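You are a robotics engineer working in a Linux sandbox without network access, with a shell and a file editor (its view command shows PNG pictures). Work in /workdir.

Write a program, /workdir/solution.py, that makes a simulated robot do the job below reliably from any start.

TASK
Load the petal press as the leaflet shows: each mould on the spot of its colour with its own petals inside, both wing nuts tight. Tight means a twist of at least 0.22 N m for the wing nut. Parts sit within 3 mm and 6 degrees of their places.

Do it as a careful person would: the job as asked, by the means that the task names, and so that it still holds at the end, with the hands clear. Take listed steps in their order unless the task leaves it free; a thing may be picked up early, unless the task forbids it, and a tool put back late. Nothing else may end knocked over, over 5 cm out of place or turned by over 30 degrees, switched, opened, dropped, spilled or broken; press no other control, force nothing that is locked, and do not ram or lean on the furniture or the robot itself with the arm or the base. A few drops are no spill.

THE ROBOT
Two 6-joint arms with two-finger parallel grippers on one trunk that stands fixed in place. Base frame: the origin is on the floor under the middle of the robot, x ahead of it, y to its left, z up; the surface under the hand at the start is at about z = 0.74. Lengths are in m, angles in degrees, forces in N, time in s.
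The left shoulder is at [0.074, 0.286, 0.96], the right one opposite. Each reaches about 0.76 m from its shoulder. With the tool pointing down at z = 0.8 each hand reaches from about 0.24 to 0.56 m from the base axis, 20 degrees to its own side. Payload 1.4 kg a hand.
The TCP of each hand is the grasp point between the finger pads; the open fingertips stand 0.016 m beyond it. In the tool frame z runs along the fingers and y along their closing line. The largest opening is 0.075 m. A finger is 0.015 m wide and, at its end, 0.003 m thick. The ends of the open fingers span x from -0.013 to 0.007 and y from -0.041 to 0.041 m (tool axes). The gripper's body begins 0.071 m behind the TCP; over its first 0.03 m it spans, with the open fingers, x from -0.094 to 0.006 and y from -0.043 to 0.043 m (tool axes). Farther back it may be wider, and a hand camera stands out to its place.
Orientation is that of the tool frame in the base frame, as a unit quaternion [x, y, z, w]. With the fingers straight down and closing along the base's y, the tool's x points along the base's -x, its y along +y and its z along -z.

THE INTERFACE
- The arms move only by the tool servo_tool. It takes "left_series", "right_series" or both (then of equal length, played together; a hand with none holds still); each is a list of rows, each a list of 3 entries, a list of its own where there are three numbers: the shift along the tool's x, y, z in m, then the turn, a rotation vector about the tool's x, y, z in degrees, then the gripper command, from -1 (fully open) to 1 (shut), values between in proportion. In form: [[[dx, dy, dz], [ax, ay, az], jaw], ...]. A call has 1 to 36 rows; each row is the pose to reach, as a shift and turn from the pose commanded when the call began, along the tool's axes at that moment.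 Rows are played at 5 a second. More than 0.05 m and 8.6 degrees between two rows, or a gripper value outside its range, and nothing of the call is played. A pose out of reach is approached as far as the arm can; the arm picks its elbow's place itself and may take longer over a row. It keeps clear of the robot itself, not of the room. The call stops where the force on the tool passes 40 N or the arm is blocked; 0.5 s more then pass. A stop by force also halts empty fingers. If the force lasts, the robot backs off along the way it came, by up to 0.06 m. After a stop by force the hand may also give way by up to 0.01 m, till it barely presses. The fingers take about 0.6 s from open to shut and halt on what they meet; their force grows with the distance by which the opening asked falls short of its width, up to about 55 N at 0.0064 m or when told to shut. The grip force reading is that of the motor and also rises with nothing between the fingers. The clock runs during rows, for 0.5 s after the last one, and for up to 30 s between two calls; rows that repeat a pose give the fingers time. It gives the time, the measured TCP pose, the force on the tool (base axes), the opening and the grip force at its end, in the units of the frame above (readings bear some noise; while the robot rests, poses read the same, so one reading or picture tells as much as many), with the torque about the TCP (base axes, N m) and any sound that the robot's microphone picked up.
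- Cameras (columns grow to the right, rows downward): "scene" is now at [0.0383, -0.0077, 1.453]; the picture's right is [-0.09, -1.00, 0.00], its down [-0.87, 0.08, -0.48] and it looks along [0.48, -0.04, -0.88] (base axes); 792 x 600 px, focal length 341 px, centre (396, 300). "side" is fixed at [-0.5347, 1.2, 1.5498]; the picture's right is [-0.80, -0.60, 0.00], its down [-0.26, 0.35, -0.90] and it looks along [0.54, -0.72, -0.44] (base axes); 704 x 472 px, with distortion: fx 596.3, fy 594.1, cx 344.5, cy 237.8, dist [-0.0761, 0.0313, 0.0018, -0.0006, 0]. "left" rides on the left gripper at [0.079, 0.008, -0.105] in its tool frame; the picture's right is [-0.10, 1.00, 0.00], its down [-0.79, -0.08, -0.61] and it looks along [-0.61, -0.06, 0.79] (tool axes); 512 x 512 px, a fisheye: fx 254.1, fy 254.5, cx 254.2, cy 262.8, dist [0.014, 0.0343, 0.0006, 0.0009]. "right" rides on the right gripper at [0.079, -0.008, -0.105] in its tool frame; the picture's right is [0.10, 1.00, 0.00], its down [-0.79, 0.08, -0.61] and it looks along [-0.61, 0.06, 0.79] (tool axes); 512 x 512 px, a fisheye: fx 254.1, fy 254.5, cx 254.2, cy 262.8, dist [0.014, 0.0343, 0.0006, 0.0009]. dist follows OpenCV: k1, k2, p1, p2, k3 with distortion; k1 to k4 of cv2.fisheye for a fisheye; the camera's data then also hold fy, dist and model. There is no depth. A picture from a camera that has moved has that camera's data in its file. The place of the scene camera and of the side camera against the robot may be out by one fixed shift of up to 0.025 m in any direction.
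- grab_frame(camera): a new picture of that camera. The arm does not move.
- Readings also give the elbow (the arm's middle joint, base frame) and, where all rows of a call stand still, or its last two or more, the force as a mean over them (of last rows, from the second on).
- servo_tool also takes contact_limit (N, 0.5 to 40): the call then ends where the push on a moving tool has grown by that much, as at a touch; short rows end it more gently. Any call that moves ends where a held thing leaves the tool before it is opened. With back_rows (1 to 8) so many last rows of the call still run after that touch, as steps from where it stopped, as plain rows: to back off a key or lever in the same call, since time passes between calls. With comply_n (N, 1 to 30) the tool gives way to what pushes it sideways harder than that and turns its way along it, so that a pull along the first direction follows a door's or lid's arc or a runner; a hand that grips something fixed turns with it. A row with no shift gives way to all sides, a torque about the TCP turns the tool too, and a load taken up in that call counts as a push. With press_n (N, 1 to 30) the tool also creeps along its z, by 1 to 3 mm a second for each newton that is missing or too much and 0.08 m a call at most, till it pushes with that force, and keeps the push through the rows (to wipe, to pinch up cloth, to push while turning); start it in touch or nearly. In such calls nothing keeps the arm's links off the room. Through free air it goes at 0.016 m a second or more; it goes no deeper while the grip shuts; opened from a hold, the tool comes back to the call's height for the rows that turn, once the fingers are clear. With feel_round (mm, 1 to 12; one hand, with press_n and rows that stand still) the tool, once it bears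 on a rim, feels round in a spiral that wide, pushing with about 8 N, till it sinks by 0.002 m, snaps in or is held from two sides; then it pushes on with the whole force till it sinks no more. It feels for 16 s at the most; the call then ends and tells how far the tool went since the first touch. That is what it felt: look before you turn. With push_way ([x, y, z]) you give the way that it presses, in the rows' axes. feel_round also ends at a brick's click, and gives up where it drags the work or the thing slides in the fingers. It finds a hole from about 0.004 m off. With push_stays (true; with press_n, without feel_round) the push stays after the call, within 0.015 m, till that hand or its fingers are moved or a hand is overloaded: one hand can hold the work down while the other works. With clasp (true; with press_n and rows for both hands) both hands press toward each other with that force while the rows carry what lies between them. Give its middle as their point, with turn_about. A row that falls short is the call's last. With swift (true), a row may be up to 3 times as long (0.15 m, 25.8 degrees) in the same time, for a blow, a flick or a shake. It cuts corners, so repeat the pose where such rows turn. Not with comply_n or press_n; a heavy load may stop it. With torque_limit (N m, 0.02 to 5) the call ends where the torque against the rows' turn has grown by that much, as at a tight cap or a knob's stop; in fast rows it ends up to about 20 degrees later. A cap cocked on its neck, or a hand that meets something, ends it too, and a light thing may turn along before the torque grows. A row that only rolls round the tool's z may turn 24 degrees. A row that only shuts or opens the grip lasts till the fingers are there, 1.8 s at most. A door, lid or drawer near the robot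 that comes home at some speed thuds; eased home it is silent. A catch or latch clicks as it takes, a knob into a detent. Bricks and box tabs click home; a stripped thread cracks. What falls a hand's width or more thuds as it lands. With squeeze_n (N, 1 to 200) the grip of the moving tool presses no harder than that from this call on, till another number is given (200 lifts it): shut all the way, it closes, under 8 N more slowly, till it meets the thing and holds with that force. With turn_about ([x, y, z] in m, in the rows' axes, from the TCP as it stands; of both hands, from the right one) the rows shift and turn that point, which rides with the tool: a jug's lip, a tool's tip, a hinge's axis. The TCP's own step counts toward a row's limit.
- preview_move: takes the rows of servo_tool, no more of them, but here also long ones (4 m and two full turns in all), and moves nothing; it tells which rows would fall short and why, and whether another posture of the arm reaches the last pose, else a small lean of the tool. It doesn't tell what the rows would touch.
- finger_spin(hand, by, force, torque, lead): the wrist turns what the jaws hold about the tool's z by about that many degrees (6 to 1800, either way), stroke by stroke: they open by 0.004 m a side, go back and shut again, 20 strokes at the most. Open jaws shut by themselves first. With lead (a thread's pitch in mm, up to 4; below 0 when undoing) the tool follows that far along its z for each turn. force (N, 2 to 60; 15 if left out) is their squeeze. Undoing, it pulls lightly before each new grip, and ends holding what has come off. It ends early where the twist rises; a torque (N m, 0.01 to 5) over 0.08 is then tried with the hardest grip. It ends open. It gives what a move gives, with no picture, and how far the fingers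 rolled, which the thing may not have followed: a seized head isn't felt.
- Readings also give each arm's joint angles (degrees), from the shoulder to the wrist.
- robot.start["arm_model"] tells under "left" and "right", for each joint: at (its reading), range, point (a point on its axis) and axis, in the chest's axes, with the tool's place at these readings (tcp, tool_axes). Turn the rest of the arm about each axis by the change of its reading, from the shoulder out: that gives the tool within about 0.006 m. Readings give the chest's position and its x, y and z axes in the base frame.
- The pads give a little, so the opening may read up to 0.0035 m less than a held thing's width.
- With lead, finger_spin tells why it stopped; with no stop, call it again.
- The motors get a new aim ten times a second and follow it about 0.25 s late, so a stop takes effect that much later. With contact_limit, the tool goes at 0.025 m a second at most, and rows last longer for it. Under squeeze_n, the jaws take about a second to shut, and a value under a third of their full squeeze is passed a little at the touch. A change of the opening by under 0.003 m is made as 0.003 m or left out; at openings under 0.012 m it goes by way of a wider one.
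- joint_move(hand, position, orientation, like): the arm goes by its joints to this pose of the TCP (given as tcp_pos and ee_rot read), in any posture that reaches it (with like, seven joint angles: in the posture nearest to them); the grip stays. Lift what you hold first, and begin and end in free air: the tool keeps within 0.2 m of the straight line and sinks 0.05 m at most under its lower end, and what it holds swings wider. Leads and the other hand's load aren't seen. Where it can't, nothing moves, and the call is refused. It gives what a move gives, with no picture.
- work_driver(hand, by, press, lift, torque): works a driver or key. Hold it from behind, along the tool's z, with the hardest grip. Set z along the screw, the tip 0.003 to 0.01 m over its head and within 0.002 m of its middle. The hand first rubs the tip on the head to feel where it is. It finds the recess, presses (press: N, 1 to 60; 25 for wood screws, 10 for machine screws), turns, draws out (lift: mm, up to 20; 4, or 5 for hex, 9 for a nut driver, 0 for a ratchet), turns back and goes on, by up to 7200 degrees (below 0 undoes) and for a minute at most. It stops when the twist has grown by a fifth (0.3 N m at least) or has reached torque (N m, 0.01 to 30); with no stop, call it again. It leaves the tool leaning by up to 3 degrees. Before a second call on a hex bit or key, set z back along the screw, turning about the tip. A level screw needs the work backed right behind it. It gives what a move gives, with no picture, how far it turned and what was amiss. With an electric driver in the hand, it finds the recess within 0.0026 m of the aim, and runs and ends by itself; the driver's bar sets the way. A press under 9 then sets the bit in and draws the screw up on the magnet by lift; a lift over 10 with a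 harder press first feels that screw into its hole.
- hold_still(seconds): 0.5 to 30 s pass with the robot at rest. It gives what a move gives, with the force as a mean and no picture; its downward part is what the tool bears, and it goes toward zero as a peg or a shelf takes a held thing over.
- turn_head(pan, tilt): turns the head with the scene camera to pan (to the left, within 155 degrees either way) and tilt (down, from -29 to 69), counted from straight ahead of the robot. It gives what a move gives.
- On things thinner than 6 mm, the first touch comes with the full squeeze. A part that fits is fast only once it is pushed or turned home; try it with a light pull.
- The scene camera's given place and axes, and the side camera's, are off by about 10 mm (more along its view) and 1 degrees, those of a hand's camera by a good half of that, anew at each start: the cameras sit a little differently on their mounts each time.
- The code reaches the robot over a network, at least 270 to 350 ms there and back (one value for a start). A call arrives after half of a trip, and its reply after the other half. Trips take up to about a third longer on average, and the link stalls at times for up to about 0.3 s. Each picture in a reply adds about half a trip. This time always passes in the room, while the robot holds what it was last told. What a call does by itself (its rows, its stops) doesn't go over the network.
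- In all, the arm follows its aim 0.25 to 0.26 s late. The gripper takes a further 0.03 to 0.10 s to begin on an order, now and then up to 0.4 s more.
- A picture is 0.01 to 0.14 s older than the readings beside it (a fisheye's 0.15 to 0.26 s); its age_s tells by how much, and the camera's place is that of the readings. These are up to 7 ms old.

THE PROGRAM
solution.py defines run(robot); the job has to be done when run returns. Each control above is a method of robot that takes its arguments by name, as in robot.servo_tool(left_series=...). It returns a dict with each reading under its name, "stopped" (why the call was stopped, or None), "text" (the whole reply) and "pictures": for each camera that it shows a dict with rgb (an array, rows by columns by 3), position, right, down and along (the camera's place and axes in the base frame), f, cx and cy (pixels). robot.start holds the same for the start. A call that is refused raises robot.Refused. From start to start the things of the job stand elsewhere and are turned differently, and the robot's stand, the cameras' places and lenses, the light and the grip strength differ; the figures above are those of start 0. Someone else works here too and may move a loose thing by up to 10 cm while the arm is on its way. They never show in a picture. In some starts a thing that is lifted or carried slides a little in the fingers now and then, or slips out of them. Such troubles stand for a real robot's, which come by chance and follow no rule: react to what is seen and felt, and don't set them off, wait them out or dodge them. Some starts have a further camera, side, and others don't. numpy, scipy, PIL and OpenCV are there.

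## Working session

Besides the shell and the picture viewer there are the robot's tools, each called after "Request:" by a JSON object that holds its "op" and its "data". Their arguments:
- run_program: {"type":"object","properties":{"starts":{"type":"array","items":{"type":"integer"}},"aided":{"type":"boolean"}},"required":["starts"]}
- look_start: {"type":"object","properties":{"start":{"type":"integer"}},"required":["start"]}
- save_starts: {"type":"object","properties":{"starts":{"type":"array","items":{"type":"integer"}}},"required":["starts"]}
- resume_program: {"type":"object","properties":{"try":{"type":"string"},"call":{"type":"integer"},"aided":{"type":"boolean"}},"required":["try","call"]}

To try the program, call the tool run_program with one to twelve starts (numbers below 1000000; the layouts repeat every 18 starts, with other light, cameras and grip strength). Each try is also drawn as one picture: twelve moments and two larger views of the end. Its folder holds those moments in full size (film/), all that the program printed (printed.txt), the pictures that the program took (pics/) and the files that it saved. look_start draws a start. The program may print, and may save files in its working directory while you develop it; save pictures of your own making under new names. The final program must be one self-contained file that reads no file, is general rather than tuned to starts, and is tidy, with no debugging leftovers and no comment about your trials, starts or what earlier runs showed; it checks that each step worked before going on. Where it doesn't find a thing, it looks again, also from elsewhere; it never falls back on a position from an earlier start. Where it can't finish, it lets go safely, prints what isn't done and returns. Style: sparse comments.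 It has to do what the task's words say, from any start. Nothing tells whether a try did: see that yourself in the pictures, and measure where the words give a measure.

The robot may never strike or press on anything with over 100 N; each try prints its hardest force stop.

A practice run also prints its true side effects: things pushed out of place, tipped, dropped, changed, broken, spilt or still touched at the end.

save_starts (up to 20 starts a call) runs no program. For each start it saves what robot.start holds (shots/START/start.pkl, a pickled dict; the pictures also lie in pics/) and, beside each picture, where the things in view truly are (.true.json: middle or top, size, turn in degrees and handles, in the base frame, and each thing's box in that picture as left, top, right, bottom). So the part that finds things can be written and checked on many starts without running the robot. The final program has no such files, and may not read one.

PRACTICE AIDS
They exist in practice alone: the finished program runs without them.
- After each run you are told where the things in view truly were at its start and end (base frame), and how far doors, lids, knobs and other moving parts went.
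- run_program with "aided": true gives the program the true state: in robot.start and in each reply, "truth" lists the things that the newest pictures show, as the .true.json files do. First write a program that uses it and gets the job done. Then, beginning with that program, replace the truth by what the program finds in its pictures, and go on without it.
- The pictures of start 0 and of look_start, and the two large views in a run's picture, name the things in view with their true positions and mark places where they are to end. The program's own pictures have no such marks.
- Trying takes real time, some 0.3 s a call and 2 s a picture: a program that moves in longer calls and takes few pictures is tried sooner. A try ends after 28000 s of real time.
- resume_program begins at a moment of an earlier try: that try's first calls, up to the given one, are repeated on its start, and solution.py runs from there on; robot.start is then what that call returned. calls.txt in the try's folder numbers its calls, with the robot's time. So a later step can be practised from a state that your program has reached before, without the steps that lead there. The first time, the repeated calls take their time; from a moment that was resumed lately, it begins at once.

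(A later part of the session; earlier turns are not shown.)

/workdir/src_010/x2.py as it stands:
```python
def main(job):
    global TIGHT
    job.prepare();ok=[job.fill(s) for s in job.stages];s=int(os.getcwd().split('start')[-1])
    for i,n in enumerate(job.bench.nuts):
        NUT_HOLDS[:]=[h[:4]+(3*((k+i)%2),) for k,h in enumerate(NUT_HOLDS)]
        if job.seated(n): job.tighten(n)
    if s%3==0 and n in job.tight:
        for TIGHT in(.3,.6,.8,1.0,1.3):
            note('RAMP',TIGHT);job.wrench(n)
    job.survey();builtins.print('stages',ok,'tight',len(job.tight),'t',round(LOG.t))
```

```bash
cd /workdir && wc -l src/*.py && cat src/job.py
```

```text
   176 src/arm.py
   204 src/bench.py
    38 src/cam.py
     2 src/devhead.py
    33 src/devtail.py
   167 src/find.py
   436 src/job.py
   171 src/kin.py
   106 src/parts.py
   234 src/plan.py
    45 src/probe1.py
    66 src/probe2.py
    34 src/probe3.py
    45 src/probe4.py
    96 src/shape.py
    19 src/snap.py
   221 src/view.py
   169 src/world.py
   108 src/x1.py
     8 src/x2.py
     1 src/x3.py
  2379 total


# ---------------------------------------------------------------- the job

SQUEEZE = {"petal": 6, "lower": 40, "lid": 40}
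# How far a part is aimed below where it engages, and how far it has to sink then to count as entered, in mm.
PECKS = {"lower": [(7, 2.3)], "petal": [(3, 0.5)], "lid": [(8, 4.2)], "nut": [(7, 3.5)]}
DEEP_PECKS = [(10, 4.5), (18, 12)]


class Job:
    PATIENCE = 9

    def __init__(self, robot):
        self.robot, self.bench = robot, Bench(robot)
        b = self.bench
        self.base, self.world = b.base, b.world
        self.stages = [b.lowers, b.petals, b.lids, b.sleeves, [b.bar], b.washers, b.nuts]
        self.tight, self.failures = set(), []

    # ------------------------------------------------------------ where things belong

    def free_seats(self, body, stage):
        """The places for a part, in the axes of the press."""
        if body.kind in ("lower", "petal", "lid"):
            xs = [PITCH * (stage.index(body) - 1.5)]
        else:
            xs = [0] if body.kind == "bar" else [-STUD, STUD]
        seats = [flat(x * MM, HOLLOW.get(body.paint, 0) * MM, (PLATE + SEAT[body.kind]) * MM) for x in xs]
        return [T for T in seats if all(b.seat is None or abs(b.seat - T)[0, 3] > 0.01 for b in stage)]

    def offset(self, body, seat):
        return untwist(inv(self.base.pose() @ seat) @ body.pose())

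    def height(self, body, seat):
        """The highest point of a part's foot over its seat."""
        foot = body.shape.corners[body.shape.corners[:, 2] == 0] * 0.8 * (body.kind in ("lower", "lid", "bar"))
        return apply(inv(self.base.pose() @ seat) @ body.pose(), foot)[:, 2].max()

    # ------------------------------------------------------------ moving about

    def park(self, arm):
        if not arm.parked:
            arm.play(route(self.bench, arm, arm.pose(q=arm.ready)) + [arm.rest])
            arm.parked = True

    def go(self, arm, T, opening=None):
        self.park(arm.other)
        if opening is not None:
            arm.opening = min(opening, arm.WIDE)
        arm.settle(route(self.bench, arm, T))

    def clearance(self, arm, body, T, width, spares):
        """The opening that keeps the fingers farthest from both the part and its neighbours, and that distance."""
        openings = np.minimum(width + 2 * spares, arm.WIDE)
        gaps = Room(self.bench, [body]).hand(arm, np.array([raised(T, 2.5 * MM)] * len(spares)), openings)
        best = (np.minimum(gaps, spares) + 0.05 * spares).argmax()
        return openings[best], gaps[best]

    # ------------------------------------------------------------ taking a part

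    def sight(self, arm, body):
        """Makes sure that a part still lies as planned."""
        planned = body.pose()
        self.bench.look(arm, body)
        change = min((untwist(inv(planned) @ T) for T in twins(body, body.pose())), key=lambda x: abs(x[5]))
        if not body.known or body.missed() or norm(change[:3]) > 8 * MM or norm(change[3:]) > 9 * DEG:
            raise Trouble(body.name + " is not as it was")
        body.move(planned @ twist(change))

    def approach(self, arm, body, grip):
        self.park(arm.other)
        arm.anchor(arm.goal)
        self.go(arm, raised(body.pose() @ grip.pose, 0.035), grip.width + 0.03)
        self.sight(arm, body)
        T = body.pose() @ grip.pose
        opening, gap = self.clearance(arm, body, T, grip.width, np.arange(3, 11) * MM)
        if gap < -1.5 * MM or (self.bench.changed and not all(b.known for b in self.bench.parts)):
            raise Trouble("things have moved near " + body.name)
        arm.opening = opening
        arm.settle([arm.near(raised(T, body.shape.corners[:, 2].max() + (6 - TIP_HEIGHT[body.kind]) * MM), 0.0)])

    def reach_round(self, arm, body, grip):
        """Lowers the open fingers round a part and tells how far they are off."""
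        aim = np.zeros(6)
        for attempt in range(4):
            arm.glide(body.pose() @ grip.pose @ twist(aim), 3 * MM)
            self.sight(arm, body)
            off = untwist(inv(arm.pose()) @ body.pose() @ grip.pose)
            note("pick", body.name, "off", off[:3] / MM, off[3:] / DEG, "support", round(body.support, 2))
            if (abs(off) < sigmas(2, 1.2, 2.5, 2.5) * (1 + attempt ** 2 / 6)).all():
                return off
            aim += 0.7 * np.clip(off, -sigmas(4, 3, 3, 3), sigmas(4, 3, 3, 3))
            arm.rise(6 * MM)
        raise Trouble("the fingers do not get round " + body.name)

    def grasp(self, arm, body, grip):
        off = self.reach_round(arm, body, grip)
        arm.jaws(0.0, squeeze_n=SQUEEZE.get(body.kind, 200))
        note("width", arm.width / MM, grip.width / MM, arm.reply[arm.name + "_grip_force"])
        if not grip.narrowest - 4.5 * MM < arm.width < grip.width + (6 if grip.rough else 2.5) * MM:
            body.sure = False
            self.world.loosen(body.at, sigmas(3, 0, 0, 3))
            raise Trouble("the grip on %s failed" % body.name)
        return off

    def gripped(self, arm, body, grip, off):
        """The closing fingers centre a part and square it up, as far as friction lets them."""
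        off[[1, 3] + [5] * (body.kind not in ("petal", "nut"))] = 0
        squared = np.clip((grip.width - arm.width - MM) / (grip.width - grip.narrowest + 1e-6), 0, 1)
        G = grip.pose @ twist(squared * untwist(inv(grip.pose) @ grip.square))
        body.move(raised(arm.pose() @ twist(off) @ inv(G), 0.4 * MM))
        self.world.loosen(body.at, sigmas(0.9, 0.3, 0.7, 2 * (body.kind not in ROUND)) * (3.5 if grip.rough else 1))

    def taken(self, arm, body):
        arm.holding = body
        self.bench.look(arm)
        body.hang(arm)

    def pick(self, move):
        arm, body = move.arm, move.body
        body.move(move.start)
        self.world.loosen(body.at, sigmas(1, 0, 0, 0))
        self.approach(arm, body, move.grip)
        self.gripped(arm, body, move.grip, self.grasp(arm, body, move.grip))
        self.taken(arm, body)
        note("took", body.name, body.local[:3, 3] / MM, round(body.support, 2))
        arm.rise(0.02)

    def watch(self, arm):
        """Looks at the held part, which may have sagged in the fingers."""
        body, (x, y, _) = arm.holding, arm.pose()[:3, :3].T
        if arm.width < 8 * MM:
            raise Trouble(body.name + " has slipped out")
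        pads = apply(arm.pose(), (0, 0, 12 * MM))
        body.doubt([MM * UP, 0.15 * MM * x, 0.1 * MM * y], [1.2 * DEG * y, 0.2 * DEG * x, 0.3 * DEG * UP], pads)
        view = self.bench.look(arm)
        if body.support < 0.5:
            note("regain", body.support)
            body.doubt([3 * MM * UP, 1.5 * MM * x], [5 * DEG * y, 2 * DEG * UP], pads)
            self.bench.follow(view, arm)

    # ------------------------------------------------------------ fitting a part

    def carried(self, body, seat, height):
        """The tool's pose that holds a part over a seat."""
        return raised(self.base.pose() @ seat, height) @ inv(body.local)

    def peck(self, arm, body, seat, aim, attempt):
        entry = ENTRY[body.kind] * MM
        for depth, enough in PECKS.get(body.kind, DEEP_PECKS):
            arm.glide(self.carried(body, aim, entry - depth * MM), 2 * MM, 0.0 if body.kind == "petal" else 1.5)
            self.watch(arm)
            off, sunk = self.offset(body, seat), entry - self.height(body, seat) > enough * MM
            note("PECK", body.name, attempt, (entry - self.height(body, seat)) / MM, off[:3] / MM, off[3:] / DEG, round(body.support, 2), body.local[:3, 3] / MM)
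            if body.kind == "petal":
                return (sunk or attempt > 1) and norm(off[:2]) < (0.9 + 0.15 * attempt) * MM and abs(off[5]) < 2.5 * DEG
            if not sunk or norm(off[:2]) > 4 * MM:
                return False
        return body.kind != "nut" or self.start_thread(arm, body, seat)

    def insert(self, arm, body, seat):
        """Comes down on the place again and again, a little aside each time, until the part goes in."""
        entry, learnt = ENTRY[body.kind] * MM, np.zeros(6)
        self.go(arm, self.carried(body, seat, entry + 14 * MM))
        self.watch(arm)
        note("held", body.name, self.offset(body, seat)[:3] / MM, round(body.support, 2), body.local[:3, 3] / MM)
        for attempt in range(10):
            if self.base.gone() or body.gone():
                break
            reach, way = 0.6 * MM * math.sqrt(max(0, attempt - 1)) * (body.kind != "petal"), 2.4 * attempt
            aside = np.array([reach * math.cos(way), reach * math.sin(way), 0, 0, 0, 0])
            aim = seat @ twist(aside + learnt)
            arm.settle([arm.near(self.carried(body, aim, entry + 7 * MM), 0.0)])
            if not attempt:
                self.watch(arm)
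            if self.peck(arm, body, seat, aim, attempt):
                return
            learnt += 0.5 * np.clip(aside - self.offset(body, seat), -sigmas(2, 0, 0, 1), sigmas(2, 0, 0, 1))
            self.world.loosen(self.base.at, sigmas(0.4, 0, 0, 0.15))
            arm.rise(max(entry + 5 * MM - self.offset(body, seat)[2], 4 * MM))
        raise Trouble(body.name + " does not go in")

    def release(self, arm, parent):
        body, arm.holding = arm.holding, None
        body.hang(parent)
        arm.jaws(self.clearance(arm, body, arm.pose(), arm.width, np.array([2, 3, 4.5, 6]) * MM)[0])

    def set_down(self, arm, body, T):
        self.go(arm, raised(T, 0.04) @ inv(body.local))
        self.watch(arm)
        arm.settle([arm.near(raised(T, 0.01) @ inv(body.local), 0.0)])
        arm.glide(raised(T, -1.5 * MM) @ inv(body.local), 3 * MM, 1.0)
        self.release(arm, None)
        x, y, _ = body.pose()[:3, 3]
        body.put(flat(x, y, T[2, 3], yaw_of(body.pose())), sigmas(2, 0.05, 0.05, body.yaw_doubt(2)))
        arm.rise(0.03)
        self.bench.look(arm, body)

    def fit(self, arm, body, seat):
        if body.kind not in ("petal", "nut") and self.height(body, seat) > MM:
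            arm.glide(self.carried(body, seat, -1.5 * MM), 4 * MM, 1.0)
        note("down", self.offset(body, seat)[:3] / MM)
        self.release(arm, self.base)
        self.world.loosen(body.at, sigmas(0.6, 1.5, 1.5, body.yaw_doubt(1)))
        arm.rise(0.03)
        self.verify(arm, body, seat)

    def verify(self, arm, body, seat):
        """What has gone down a stud is caught there; anything else has to look as good on its seat as off it."""
        if body.kind == "nut":
            seat = seat @ twist(self.offset(body, seat) * (0, 0, 1, 0, 0, 1))
        view = self.bench.picture(arm.name)
        self.bench.follow(view, arm)
        x, free = self.offset(body, seat), body.support
        sigma = sigmas(0.5, 1.5 if body.kind == "nut" else 0.5, 0.3, body.yaw_doubt(1.5 if body.kind == "nut" else 0.7))
        least = 0.25 if body.kind in (*ROUND, "nut") else max(0.45, body.support - 0.12)
        self.bench.confirm(view, arm, body, seat, sigma, least)
        note("RESULT", body.name, True, body.seat is not None, x[:3] / MM, x[3:] / DEG, "support", free, body.support)
        if body.seat is None:
            body.sure = free > 0.6
            self.world.loosen(body.at, sigmas(1, 2, 3, body.yaw_doubt(1)))
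            raise Trouble(body.name + " is not seated")

    def place(self, move):
        arm, body, seat = move.arm, move.body, inv(self.base.pose()) @ move.end
        self.pick(move)
        if not move.final:
            return self.set_down(arm, body, move.end)
        try:
            self.insert(arm, body, seat)
        except Trouble:
            if arm.width > 8 * MM and not self.threaded(body, seat):
                self.set_down(arm, body, move.start)
            raise
        self.fit(arm, body, seat)

    # ------------------------------------------------------------ the wing nuts

    def threaded(self, body, seat):
        return body.kind == "nut" and norm(self.offset(body, seat)[:2]) < 4 * MM and self.height(body, seat) < 9 * MM

    def start_thread(self, arm, nut, seat):
        """Turns the nut under a light push, then tries with a pull whether the thread has taken."""
        T, axis = arm.pose(), nut.pose()[:3, 3]
        turn = arm.led([arm.near(turned(T, axis, -a * DEG), 0.0) for a in range(5, 61, 5)])
        arm.play([q + arm.strain(q, axis, 3) for q in turn])
        arm.play([arm.q - arm.bias + arm.strain(arm.q, axis, -force) for force in (0, 2, 4, 5, 5)])
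        self.watch(arm)
        note("THREAD", self.height(nut, seat) / MM)
        return self.threaded(nut, seat)

    # ------------------------------------------------------------ the whole job

    def recover(self):
        """Lets go and lifts the hands clear."""
        for arm in self.bench.arms:
            if arm.parked:
                continue
            body = arm.holding
            if body and arm.width > 8 * MM:
                self.release(arm, None)
                self.world.loosen(body.at, sigmas(3, 4, 4, body.yaw_doubt(2)))
            elif body:
                body.forget()
                arm.holding = None
            elif arm.opening == 0 and arm.width > 3 * MM:
                arm.jaws(arm.width + 0.012)
            if arm.pose()[2, 3] < TABLE + 0.1:
                arm.rise(0.03)
            if arm.opening < 0.03:
                arm.jaws(0.05)
            self.bench.look(arm, body)

    def look_round(self, arm, stops):
        side, (x, y, _) = arm.chain.side, self.base.pose()[:3, 3]
        for dy, z, yaw, opening in stops:
            R = rot_axis(1, -10 * DEG) @ rot_axis(2, yaw * side) @ DOWN
            self.go(arm, pose(R, (x - 0.07, y + dy * side + 0.04, z)), opening)
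            self.bench.look(arm)
            yield

    def search(self, wanted):
        """Looks with the head, and then with the hands, until these parts are found."""
        for arm in self.bench.arms:
            self.park(arm)
        self.bench.survey()
        for arm in self.bench.arms[::-1]:
            tour = self.look_round(arm, [(dy, 0.95, yaw, arm.WIDE) for dy, yaw in ((0.2, 0.3), (0.4, -0.2), (0.3, 1.2), (0.1, -1.2))])
            while not all(b.known for b in wanted) and next(tour, True) is None:
                pass

    def prepare(self):
        """Finds the parts with the head, and learns each arm's errors from a few pictures."""
        for arm in self.bench.arms:
            arm.parked = arm.anchor(arm.rest)
            self.park(arm)
        for pan, tilt in ((0, 58), (-12, 52), (12, 64)):
            self.robot.turn_head(pan=pan, tilt=tilt)
            if self.bench.explore():
                break
        else:
            raise Trouble("the press is not to be seen")
        for arm in self.bench.arms[::-1]:
            list(self.look_round(arm, ((0.15, 0.92, 0.0, 0.075), (0.25, 0.88, 0.9, 0.0), (0.12, 0.87, -1.3, 0.04))))

    def next_move(self, stage, todo):
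        moves = [Planner(self.bench, b, self.failures).plan(self.base.pose() @ seat) for b in todo if b.known
                 for seat in self.free_seats(b, stage)]
        moves = [m for m in moves if m.cost < np.inf]
        if not moves:
            self.bench.changed = True
            raise Trouble("found no way to fit " + ", ".join(b.name for b in todo))
        move = min(moves, key=lambda m: 0.3 * m.cost + m.arm.parked - 3 * m.grip.cost * m.final
                   - 9 * (m.body.parent is self.base))
        note("PLAN", move.body.name, move.arm.name, round(move.grip.lean / DEG), move.grip.width / MM, round(move.cost, 1), move.final, show(move.start), show(move.end))
        return move

    def undone(self):
        return ([b.name + " is not fitted" for stage in self.stages for b in stage if b.seat is None]
                + [nut.name + " is not tight" for nut in self.bench.nuts if nut not in self.tight])

    def step(self):
        if self.bench.mapped is None:
            return self.prepare()
        for stage in self.stages:
            todo = [b for b in stage if b.seat is None]
            if todo and (self.bench.changed or not all(b.known for b in todo)):
                self.search(todo)
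            if todo:
                self.failures.append(self.next_move(stage, todo))
                self.place(self.failures[-1])
                return self.failures.pop()
        if self.bench.changed:
            self.search([])
        nut = next(nut for nut in self.bench.nuts[::-1] if nut not in self.tight)
        Tightening(self, nut).work()
        self.tight.add(nut)

    def work(self):
        fewest, idle, upset = np.inf, 0, False
        while self.undone() and idle < self.PATIENCE:
            try:
                if upset:
                    self.recover()
                upset = False
                self.step()
            except (Trouble, self.robot.Refused) as trouble:
                print(trouble)
                upset = True
            idle = 0 if len(self.undone()) < fewest else idle + 1
            fewest = min(fewest, len(self.undone()))
        try:
            if upset:
                self.recover()
            self.search([])
        except (Trouble, self.robot.Refused) as trouble:
            print(trouble)
        print("Not done: " + "; ".join(self.undone()) if self.undone() else "The press is loaded and tight.")


class Tightening:
    """Runs a wing nut down its stud, stroke by stroke. The wrist's torque reading includes its own friction."""
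    LIGHT_SQUEEZE, BEARING, TIGHT = 22, 0.12, 0.48
    OPEN = 0.055

    def __init__(self, job, nut):
        self.job, self.nut = job, nut
        self.arm, self.lean, self.low, self.high = Planner(job.bench, nut, holds=[(0, 50)]).sweep()
        note("WRENCH", self.arm.name, self.lean / DEG, self.low / DEG, self.high / DEG)

    def heading(self, T):
        middle = (self.low + self.high) / 2
        return middle + wrap(yaw_of(T @ pose(DOWN)) - middle)

    def grip(self):
        """The grip on the hub that leaves the longest stroke; the wings may pass askew between the fingers."""
        wings, behind = yaw_of(self.nut.pose()), max(25 * DEG, 185 * DEG - (self.high - self.low))
        ahead = (self.high + behind - wings) % math.pi - behind
        return Grip(self.nut, self.lean, self.high - max(ahead - 10 * DEG, 0) - wings, HUB)

    def swing(self, T, end, step=8 * DEG):
        """Joint poses that are T turned about the stud, from the present heading to another."""
        start, axis = self.heading(self.arm.pose()), self.nut.pose()[:3, 3]
        headings = np.linspace(start, end, int(abs(end - start) / step) + 2)[1:]
        return [self.arm.near(turned(T, axis, a - self.heading(T)), 0.0) for a in headings]

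    def stroke(self):
        """Turns the nut lightly till it bears, then in small firm steps, and tells whether it is tight."""
        arm, T, torques = self.arm, self.arm.pose(), [0.0]
        try:
            arm.play(arm.led(self.swing(T, self.low)), torque_limit=self.BEARING)
        except Trouble:
            note("LIMIT", (self.heading(T) - self.heading(arm.pose())) / DEG, arm.reply[arm.name + "_moment"])
            for q in self.swing(T, self.low, 2.5 * DEG):
                arm.play(arm.led([q]), squeeze_n=200)
                torques.append(arm.reply[arm.name + "_moment"][2])
                note("twist", (self.heading(T) - self.heading(arm.pose())) / DEG, (arm.goal + arm.bias - arm.q) / DEG, arm.reply[arm.name + "_moment"], arm.reply[arm.name + "_wrist_force"], arm.width / MM)
                if np.mean(torques[-2:]) > self.TIGHT:
                    return True
        return False

    def advance(self, angle):
        """Moves the nut's model along the thread and checks it against a picture."""
        nut, world = self.nut, self.job.world
        z = max(nut.local[2, 3] - LEAD * MM * angle / (2 * math.pi), (PLATE + SEAT["nut"]) * MM)
        nut.local = nut.seat = flat(*nut.seat[:2, 3], z, yaw_of(nut.local) - angle)
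        nut.sure = False
        world.reset(nut.at, sigmas(0.2, 0.5, 0.1, 5))
        world.loosen(self.job.base.at, sigmas(1, 0, 0, 1))
        self.job.bench.look(self.arm)
        note("TWISTED", angle / DEG, show(nut.local), "slip", wrap(yaw_of(nut.local) - yaw_of(nut.seat), math.pi) / DEG, nut.support, show(self.job.base.pose()))

    def work(self):
        arm, nut = self.arm, self.nut
        self.job.go(arm, raised(nut.pose() @ self.grip().pose, 0.03), self.OPEN)
        self.advance(0.0)
        for _ in range(50):
            grip = self.grip()
            T = raised(nut.pose() @ grip.pose, 5 * MM)
            arm.settle(self.swing(T, self.heading(T)))
            self.job.reach_round(arm, nut, grip)
            arm.jaws(0.0, squeeze_n=self.LIGHT_SQUEEZE)
            note("width", arm.width / MM)
            tight = self.stroke()
            arm.jaws(self.OPEN)
            self.advance(self.heading(T) - self.heading(arm.pose()))
            if tight:
                break
        arm.rise(0.035)
        if not tight or nut.local[2, 3] > (PLATE + SEAT["nut"] + 3) * MM:
            raise Trouble(nut.name + " does not run down its thread")


def run(robot):
    Job(robot).work()
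```

```bash
cd /workdir && cat src/plan.py src/parts.py src/x2.py
```

```text
# ---------------------------------------------------------------- choosing grips and ways

# In mm: the fingertips over a part's foot, its seat over the plate, and where it starts to engage over its seat.
TIP_HEIGHT = {"lower": 7.5, "petal": 2.7, "lid": 3.5, "sleeve": 20.0, "bar": 3.0, "washer": 0.8, "nut": 1.8}
SEAT = {"lower": 0.0, "petal": 12.0, "lid": 19.0, "sleeve": 0.0, "bar": 34.0, "washer": 48.0, "nut": 54.0}
ENTRY = {"lower": 5.0, "petal": 3.5, "lid": 7.4, "sleeve": 68.6, "bar": 34.6, "washer": 20.6, "nut": 14.6}
LEANS = np.radians([-42, -36, -28, -20, -10, 0, 8, 15, 22, 28, 34, 39, 44, 48])
HUB, WINGS = 16.0, 37.5


class Grip:
    """The tool's pose on a part: the fingers close level, and lean about their closing line.
    A rough grip, askew or banked, only serves to fetch a part from an awkward place."""

    def __init__(self, body, lean, turn, width, cost=0.0, centre=(0, 0), askew=0.0, bank=0.0):
        half, tip = (FRONT - BACK) / 2, max(TIP_HEIGHT[body.kind], 0.5 + (width / 2 + 4) * math.sin(abs(bank)))
        overlap = HEIGHT[body.kind] - tip
        R = rot_axis(1, -lean) @ DOWN
        along = np.clip(2 * half * math.sin(lean) / overlap, -1, 1) * (half - 2.5) - 2.5 * (body.kind == "sleeve")
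        G = pose(R, -R @ ((FRONT + BACK) / 2 + along, 0, TIP - overlap / 3) * MM)
        G[2, 3] -= apply(G, np.array([(FRONT, 0, TIP), (BACK, 0, TIP)]) * MM)[:, 2].min()
        place = flat(centre[0] * MM, centre[1] * MM, tip * MM, turn)
        self.pose = place @ pose(rot_axis(2, askew) @ rot_axis(0, bank)) @ G
        slant = askew * (body.kind != "nut")
        self.square = place @ pose(rot_axis(2, askew - slant)) @ G
        self.lean, self.cost, self.rough, self.narrowest = lean, cost, abs(askew) + 2 * abs(bank), width * MM
        self.width = (width / math.cos(slant) / math.cos(bank) + 19 * abs(slant) + overlap * abs(bank)) * MM


def holds_of(body):
    """Where the fingers may take a part: turn, width, cost and centre."""
    if body.kind in (*ROUND, "nut"):
        return [(0, {"sleeve": 17.5, "washer": 23.2, "nut": HUB}[body.kind], 0, (0, 0))]
    if body.kind == "bar":
        return [(0, 32, abs(x + 15) / 40, (x, 0)) for x in (0, -20, -45)]
    outline = PETALS[body.paint] if body.kind == "petal" else MOULD
    width, length = np.ptp(outline, axis=0)
    waist = outline[outline[:, 0].argmax(), 1] if body.kind == "petal" else -2
    return [(k * math.pi / 2, *((width, 0.7, (0, waist)) if k % 2 else (length, 0, (0, 0)))) for k in range(4)]


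def rough_holds_of(body):
    holds = holds_of(body) + [(math.pi / 2, WINGS, 0, (0, 0))] * (body.kind == "nut")
    skews = (-26, -17, -8, 1, 9, 17, 26) if body.kind in ("lower", "lid", "nut") else (0,)
    banks = {"sleeve": (-24, -12, 12, 24), "washer": (-7, 7), "petal": (), "bar": ()}.get(body.kind, (-9, 0, 9))
    return [(*hold, a * DEG, b * DEG) for hold in holds for a in skews for b in banks
            if abs(a) < 20 or hold[1] in (HUB, 44)]


def twins(body, T, seated=False):
    """The poses that look the same, or serve the same on the press."""
    count = 24 if body.kind in ROUND or (seated and body.kind == "nut") else 2 if body.kind in ("bar", "nut") else 1
    return T @ pose(rot_axis(2, np.arange(count) * 2 * math.pi / count))


def hand_balls():
    """Balls that cover the hand: centres, radii and the finger that each rides on."""
    rows = [(*p, 0.05 * d, side) for side in (1, -1) for d in (0, 4, 9, 16, 27, 42, 60, 80)
            for p in finger_section(d, side, 0, 3 + d // 16)[0 if d in (0, 27) else 3 + d // 16:]]
    rows += [(*p, 11, 0) for p in grid(np.linspace(-86, 0, 6), np.linspace(-38, 38, 5), [-78])]
    rows += [(*p, 11, 0) for p in grid((-86, 0), (-45, 45), [-105])]
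    rows += [(*p, 14, 0) for p in grid((70, 92), (-16, 0, 16), (-120, -100))]
    rows = np.array(rows, float)
    return rows[:, :3] * MM, rows[:, 3] * MM, rows[:, 4]


class Room:
    """Distances to everything but one part; the hand comes straight down, so only the gap sideways counts."""
    POINTS, RADII, SIDES = hand_balls()
    WRIST = np.array([(*p, 15) for p in grid((45, 92), (-19, 19), (-19, 32))] + [(0, 0, 0, 42), (0, 0, 74, 48)]) * MM
    AMPLE = 15 * MM
    LEAFLET_SLOPE = 0.32
    ROBOT_FRONT = 0.168

    def __init__(self, bench, without=(), floor=TABLE):
        self.bench, self.floor, self.blocks = bench, floor, []
        for shape, T in solids(b for b in (*bench.parts, bench.board) if b not in without):
            for _, corners, _ in shape.solids:
                P = apply(T, corners)
                self.blocks.append((P[:, :2].min(0), P.max(0), ConvexHull(P[:, :2]).equations))

    def gaps(self, P, radii):
        bench, mapped = self.bench, self.bench.on_map(P)
        wall = mapped @ bench.wall[:3] + bench.wall[3] - 6 * MM
        mapped[..., 0] -= self.LEAFLET_SLOPE * (P[..., 2] - TABLE)
        gap = np.minimum.reduce([bench.from_tall[cell_of(mapped)] - 5 * MM, wall, P[..., 0] - self.ROBOT_FRONT])
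        low = P[..., 2] - radii
        gap[low < self.floor] = -0.05
        least, most = P.reshape(-1, 3).min(0) - 0.03, P.reshape(-1, 3).max(0) + 0.03
        for lo, hi, sides in self.blocks:
            if (hi > least).all() and (lo < most[:2]).all():
                near = (low < hi[2]) & (abs(P[..., :2] - (lo + hi[:2]) / 2) < (hi[:2] - lo) / 2 + 0.03).all(-1)
                gap[near] = np.minimum(gap[near], (P[near][:, :2] @ sides[:, :2].T + sides[:, 2]).max(-1))
        return np.minimum((gap - radii).min(-1), self.AMPLE)

    def hand(self, arm, T, opening):
        P = self.POINTS + np.multiply.outer(np.zeros(len(T)) + opening, self.SIDES)[..., None] * (0, 0.5, 0)
        P = np.concatenate([apply_each(T, P), apply_each(arm.chain.wrist(T), self.WRIST[:, :3])], 1)
        return self.gaps(P, np.r_[self.RADII, self.WRIST[:, 3]])

    def part(self, body, T):
        return self.gaps(apply_each(T, body.shape.rows[::4, :3]) + 0.2 * MM * UP, 0.0)

    def laden(self, arm, T):
        if arm.holding is None:
            return self.hand(arm, T, max(arm.width, arm.opening))
        return np.minimum(self.hand(arm, T, arm.width), self.part(arm.holding, T @ arm.holding.local))


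def route(bench, arm, T):
    """Joint poses that lead to T as low and as straight as is safe."""
    q0, q1 = arm.ready if arm.parked else arm.q, arm.near(T)
    start = arm.pose(q=q0)
    n = int(max(norm((T - start)[:3, 3]) / 0.035, norm(untwist(inv(start) @ T)[3:]) / 0.13, abs(q1 - q0)[5] / 0.2))
    shares = np.linspace(0, 1, 2 * n + 3)
    line = np.array([pose(arm.pose(q=q0 + s * (q1 - q0))[:3, :3], (start + s * (T - start))[:3, 3]) for s in shares])
    room, lifts, ways = Room(bench, [arm.holding], TABLE + 0.02 * (n > 1)), np.arange(0, 0.125, 0.008), []
    for bulge in (0, -0.03, 0.03, -0.06, 0.06, -0.1, -0.15):
        way = shifted(line, np.outer(np.minimum(1, 4 * np.minimum(shares, 1 - shares)), (bulge, 0, 0)))
        gap = room.laden(arm, np.concatenate([raised(way, h - 0.018) for h in lifts]))
        merit = np.minimum(gap, 0.012).reshape(len(lifts), -1) - 0.02 * lifts[:, None]
        z = maximum_filter1d(way[:, 2, 3] + lifts[merit.argmax(0)], 3)
        way[:, 2, 3] = np.minimum(np.maximum.accumulate(z), np.maximum.accumulate(z[::-1])[::-1])
        path = [arm.near(P) for P in way]
        lack = np.maximum(0.012 - room.laden(arm, np.array([raised(arm.pose(q=q), -6 * MM) for q in path])), 0)
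        ways.append((norm(lack) + 0.02 * abs(bulge), path[::2]))
        if lack.max() < max(lack[0], lack[-1]) + 2 * MM:
            break
    return [arm.ready] * arm.parked + min(ways, key=lambda w: w[0])[1] + [q1]


def best_of(costs):
    return np.unravel_index(costs.argmin(), costs.shape)


Move = namedtuple("Move", "cost body arm grip start end final")


class Planner:
    DETOUR = 3.0

    def __init__(self, bench, body, failures=(), holds=None):
        self.bench, self.body, self.room = bench, body, Room(bench, [body])
        self.failures = [move for move in failures if move.body is body]
        self.use([Grip(body, lean, *hold) for hold in holds or holds_of(body) for lean in LEANS])

    def use(self, grips):
        self.grips, self.G = grips, np.array([g.pose for g in grips])
        self.widths, self.leans, self.extra, self.rough = np.array([(g.width, g.lean, g.cost, g.rough) for g in grips]).T

    def costs(self, arm, poses, seating=False, check=True):
        """The cost of each grip (columns) on the part at each pose (rows)."""
        T = poses[:, None] @ self.G
        rise = (ENTRY[self.body.kind] * seating + 6) * MM
        margin = np.minimum(arm.solve(T)[1], arm.solve(shifted(T, rise * UP))[1])
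        lean = np.where(self.leans > 0, self.leans, -0.8 * self.leans) / DEG
        cost = (lean / (20 if seating else 30)) ** 2 + (5 * DEG / np.maximum(margin, DEG)) ** 2
        cost += np.where(self.rough > 0, np.inf if seating else 2 + 6 * self.rough, seating * self.extra)
        for move in self.failures:
            cost += (move.arm is arm) * np.exp(-4 * np.square(self.G - move.grip.pose).sum((1, 2)))
        cost[margin < 2 * DEG] = np.inf
        i, k = np.nonzero(cost < np.inf)
        if check and len(i):
            spares = [3] if seating else [9] if self.body.parent is None else [9, 0]
            gap = np.min([self.room.hand(arm, raised(T[i, k], 2.5 * MM), self.widths[k] + s * MM) for s in spares], 0)
            cost[i, k] += np.where(gap > 0.3 * MM, 8 * MM / (0.5 * MM + np.maximum(gap, 0)), np.inf)
        return cost

    def spots(self):
        """Free level places on the table, for a change of grip or of hand."""
        P = grid(np.arange(0.24, 0.58, 0.02), np.arange(-0.48, 0.45, 0.02), [TABLE + 0.5 * MM])
        reach = min(norm(self.body.shape.corners[:, :2]).max(), 0.035)
        free = self.bench.from_edge[cell_of(self.bench.on_map(P))] > reach + 8 * MM
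        P = P[free & (self.room.gaps(P[:, None] + at(np.r_[circle(reach), circle(reach / 2)], 0), 0.0) > 4 * MM)]
        return pose(rot_axis(2, np.arange(12) * math.pi / 6), P[:, None] * (1, 1, 0) + TABLE * UP)

    def both(self, poses, **options):
        return np.array([self.costs(arm, poses, **options) for arm in self.bench.arms])

    def plan(self, seat):
        """The best move to the seat, or else to a place from which the seat is easier to reach."""
        body, starts, ends = self.body, twins(self.body, self.body.pose()), twins(self.body, seat, True)
        picks = self.both(starts)
        if picks.min() > 5:
            self.use(self.grips + [Grip(body, lean, *hold) for hold in rough_holds_of(body) for lean in LEANS])
            picks = self.both(starts)
        places = self.both(ends, seating=True)
        if body.kind == "nut":
            places = np.max([np.roll(places, k, 1) for k in range(5)], 0)
        starts, picks = starts[picks.argmin(1)], picks.min(1)
        ends, places = ends[places.argmin(1)], places.min(1)
        a, k = best_of(picks + places)
        move = Move(picks[a, k] + places[a, k], body, self.bench.arms[a], self.grips[k], starts[a, k], ends[a, k], True)
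        if move.cost > picks.min() + places.min() + self.DETOUR + 1:
            keep = np.union1d(np.argsort(picks.min(0))[:24], np.argsort(places.min(0))[:16])
            self.use([self.grips[k] for k in keep])
            move = self.detour(starts[:, keep], picks[:, keep], places[:, keep], move)
        return move

    def detour(self, starts, picks, places, best):
        spots = self.spots().reshape(-1, 4, 4)
        if not len(spots):
            return best
        rough = self.both(spots, check=False)
        put, take = ((rough + c[:, None]).min((0, 2)) for c in (picks, places))
        alike, again = min(12, len(twins(self.body, spots[0]))), places.min() + 3 * self.DETOUR
        take = np.tile(take.reshape(len(spots) // 12, alike, -1).min(1), alike).ravel()
        hope = put + np.minimum(take, again) + self.DETOUR
        for n in np.argsort(hope)[[k * (k + 6) // 4 for k in range(40) if k * (k + 6) // 4 < len(hope)]]:
            if hope[n] + 1 >= best.cost:
                break
            if self.room.part(self.body, spots[n, None])[0] < 4 * MM:
                continue
            costs = self.both(twins(self.body, spots[n]))
            a, k = best_of(picks + costs[:, 0])
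            cost = picks[a, k] + costs[a, 0, k] + min((places + costs.min(1)).min(), again) + self.DETOUR
            if cost < best.cost:
                best = Move(cost, self.body, self.bench.arms[a], self.grips[k], starts[a, k], spots[n], False)
        return best

    def sweep(self):
        """The arm, the lean and the span of headings in which a nut on its stud can best be turned."""
        headings = np.radians(np.arange(-180, 181, 5))
        poses = pose(rot_axis(2, headings), self.body.pose()[:3, 3])
        runs = np.array([self.costs(arm, poses) < 6 for arm in self.bench.arms], int)
        for i in range(1, len(headings)):
            runs[:, i] *= runs[:, i - 1] + 1
        a, i, k = best_of(25 * abs(self.leans - 15 * DEG) - np.minimum(runs, 39) - 0.01 * runs)
        if runs[a, i, k] < 12:
            raise Trouble("found no way to turn " + self.body.name)
        spare = max(0, runs[a, i, k] - 39) * 2.5 * DEG
        return self.bench.arms[a], self.leans[k], headings[i - runs[a, i, k] + 1] + spare, headings[i] - spare


# ---------------------------------------------------------------- the kit

PAIRS = {"white": "pink", "blue": "red", "teal": "orange", "yellow": "purple"}
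PETALS = {
    "pink": mirrored([(2.7, -21), (6.8, -9.5), (10.6, 3.6), (12, 13.6), (9.3, 19.6), (4.5, 21)]),
    "red": mirrored([(2.5, -17.5), (12, -6), (15.5, 4.5), (12.8, 12.5), (5, 17.5)]),
    "orange": mirrored([(2.2, -13.5), (11.5, -4), (17, 5.5), (14.8, 10.5), (6, 13.5)]),
    "purple": mirrored([(3, -21.5), (7, -13), (8.5, -3), (7.3, 6), (4.5, 14.5), (1, 21.5)]),
}
HOLLOW = {"pink": 0.0, "red": 1.5, "orange": 1.5, "purple": 0.5}
MOULD = mirrored([(22, -27), (22, 18), (13, 27)])
PLATE, RIB, PITCH, STUD, STUD_TOP, LEAD, PEDESTAL = 15.4, 5.0, 49.6, 124.2, 84.0, 1.25, 16.0
ROUND = ("sleeve", "washer")
HEIGHT = {"base": PLATE, "lower": 15.5, "petal": 7.0, "lid": 14.0, "sleeve": 34.0, "bar": 14.0, "washer": 6.0,
          "nut": 11.0}


def base_shape():
    s = Shape().solid(prism(rectangle(-145, 145, -41.9, 41.9), 0, PLATE), "slate")
    for k, colour in enumerate(PAIRS):
        x = PITCH * (k - 1.5)
        s.mark(circle(10.9, x, 0, 32), PLATE, colour, "slate").mark(circle(4, x, -37), PLATE, colour, "slate")
        for g in (1, -1):
            s.solid(prism([(x + g * 22.8, 27.7), (x + g * 14.5, 27.7), (x + g * 22.8, 19.4)], PLATE, PLATE + RIB),
                    "slate")
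    for x in PITCH * np.arange(-2, 3):
        s.solid(prism(rectangle(x - 2, x + 2, -27.7, 27.7), PLATE, PLATE + RIB), "slate")
    for g in (1, -1):
        s.solid(prism(rectangle(-101.2, 101.2, g * 27.7, g * 31.6), PLATE, PLATE + RIB), "slate")
        s.solid(prism(circle(3.55, g * STUD, 0, 16), PLATE, STUD_TOP), "steel")
    return s.done()


def lower_shape(colour):
    s = Shape().solid(prism(MOULD, 0, HEIGHT["lower"]), colour)
    for x in (15.5, -15.5):
        s.solid(np.r_[prism(circle(1.6, x, -19.5, 10), HEIGHT["lower"], 24.2), at(circle(0.6, x, -19.5, 10), 26.4)],
                "steel")
    return s.done()


def lid_shape(colour):
    top, petal = HEIGHT["lid"], PAIRS[colour]
    s = Shape().solid(prism(MOULD, 0, top), colour)
    s.mark(0.6 * (PETALS[petal] + (0, HOLLOW[petal] + 5)), top, petal, colour)
    for x in (15.5, -15.5):
        s.mark(circle(2.4, x, -19.5, 12), top, "hole", colour)
    return s.done()


def petal_shape(colour):
    return Shape().solid(prism(PETALS[colour], 0, HEIGHT["petal"]), colour).done()


def ring_shape(radius, height, paint, bore=4.85):
    return Shape().solid(prism(circle(radius), 0, height), paint).mark(circle(bore), height, "hole", paint)


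def bar_shape():
    s = Shape().solid(prism(rectangle(-142.2, 142.2, -16, 16), 0, HEIGHT["bar"]), "beech")
    for x in (STUD, -STUD):
        s.mark(circle(4.85, x), HEIGHT["bar"], "hole", "beech")
    return s.done()


def nut_shape():
    s = ring_shape(8, HEIGHT["nut"], "brass", 4.6)
    wing = [(7.5, 3), (15.5, 7), (18.8, 15), (18.3, 19.5), (15.5, 21.5), (12.5, 19.5), (7.5, 11)]
    for g in (1, -1):
        s.solid([(g * x, y, z) for x, z in wing for y in (-1.8, 1.8)], "brass")
    return s.done()


def board_shape():
    s = Shape().solid(prism(rectangle(-104, 104, -27, 27), 0, 6), "beech")
    for x in (-78, -26, 26, 78):
        s.solid(prism(rectangle(x - 5, x + 5, -10, 10), 6, 16), "beech", False)
    return s.done()


TIP, FRONT, BACK = 16.0, 6.0, -7.9


def finger_section(depth, side, grow=0.0, count=2):
    inner = np.interp(depth, (0, 26.8, 60, 85), (-0.5, 0.65, 2.8, 2.8)) - grow
    outer = np.interp(depth, (0, 26.8, 60, 85), (1.56, 6.5, 20.4, 34)) + grow
    return [(x, side * y, TIP - depth + grow * (depth == 0)) for y in (inner, outer)
            for x in np.linspace(FRONT + grow, BACK - 0.9 * depth - grow, count)]


def finger_shape(side, grow=0.0):
    s = Shape()
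    for a, b in ((0, 26.8), (26.8, 60), (60, 85)):
        s.solid(finger_section(a, side, grow) + finger_section(b, side, grow), "black", b < 85 and not grow)
    r = s.done().rows
    inner, front = (r[:, 7] * side < -0.9) | (r[:, 13] * side < -0.9), r[:, 0] > (FRONT - 0.1) * MM
    keep = (front & ~inner & (r[:, 2] > (TIP - 52) * MM)) | (~front & inner & (r[:, 2] > (TIP - 40) * MM))
    s.rows, s.rank = r[keep], s.rank[keep]
    return s


def palm_shape():
    s = Shape().solid(prism(rectangle(-94, 10, -55, 55), -110, -60), "black", False)
    return s.solid(prism(circle(36, -44, 0, 12), -230, -100), "black", False).done()
def main(job):
    global CAP
    s=int(os.getcwd().split('start')[-1]);CAP=2400;job.PATIENCE=6
    job.work()
    builtins.print(job.undone()[:3],'t',round(LOG.t))
    if s%3==1 and job.tight:
        for Tightening.TIGHT in(.8,1.3):
            note('RAMP',Tightening.TIGHT);Tightening(job,job.bench.nuts[1]).work()
```

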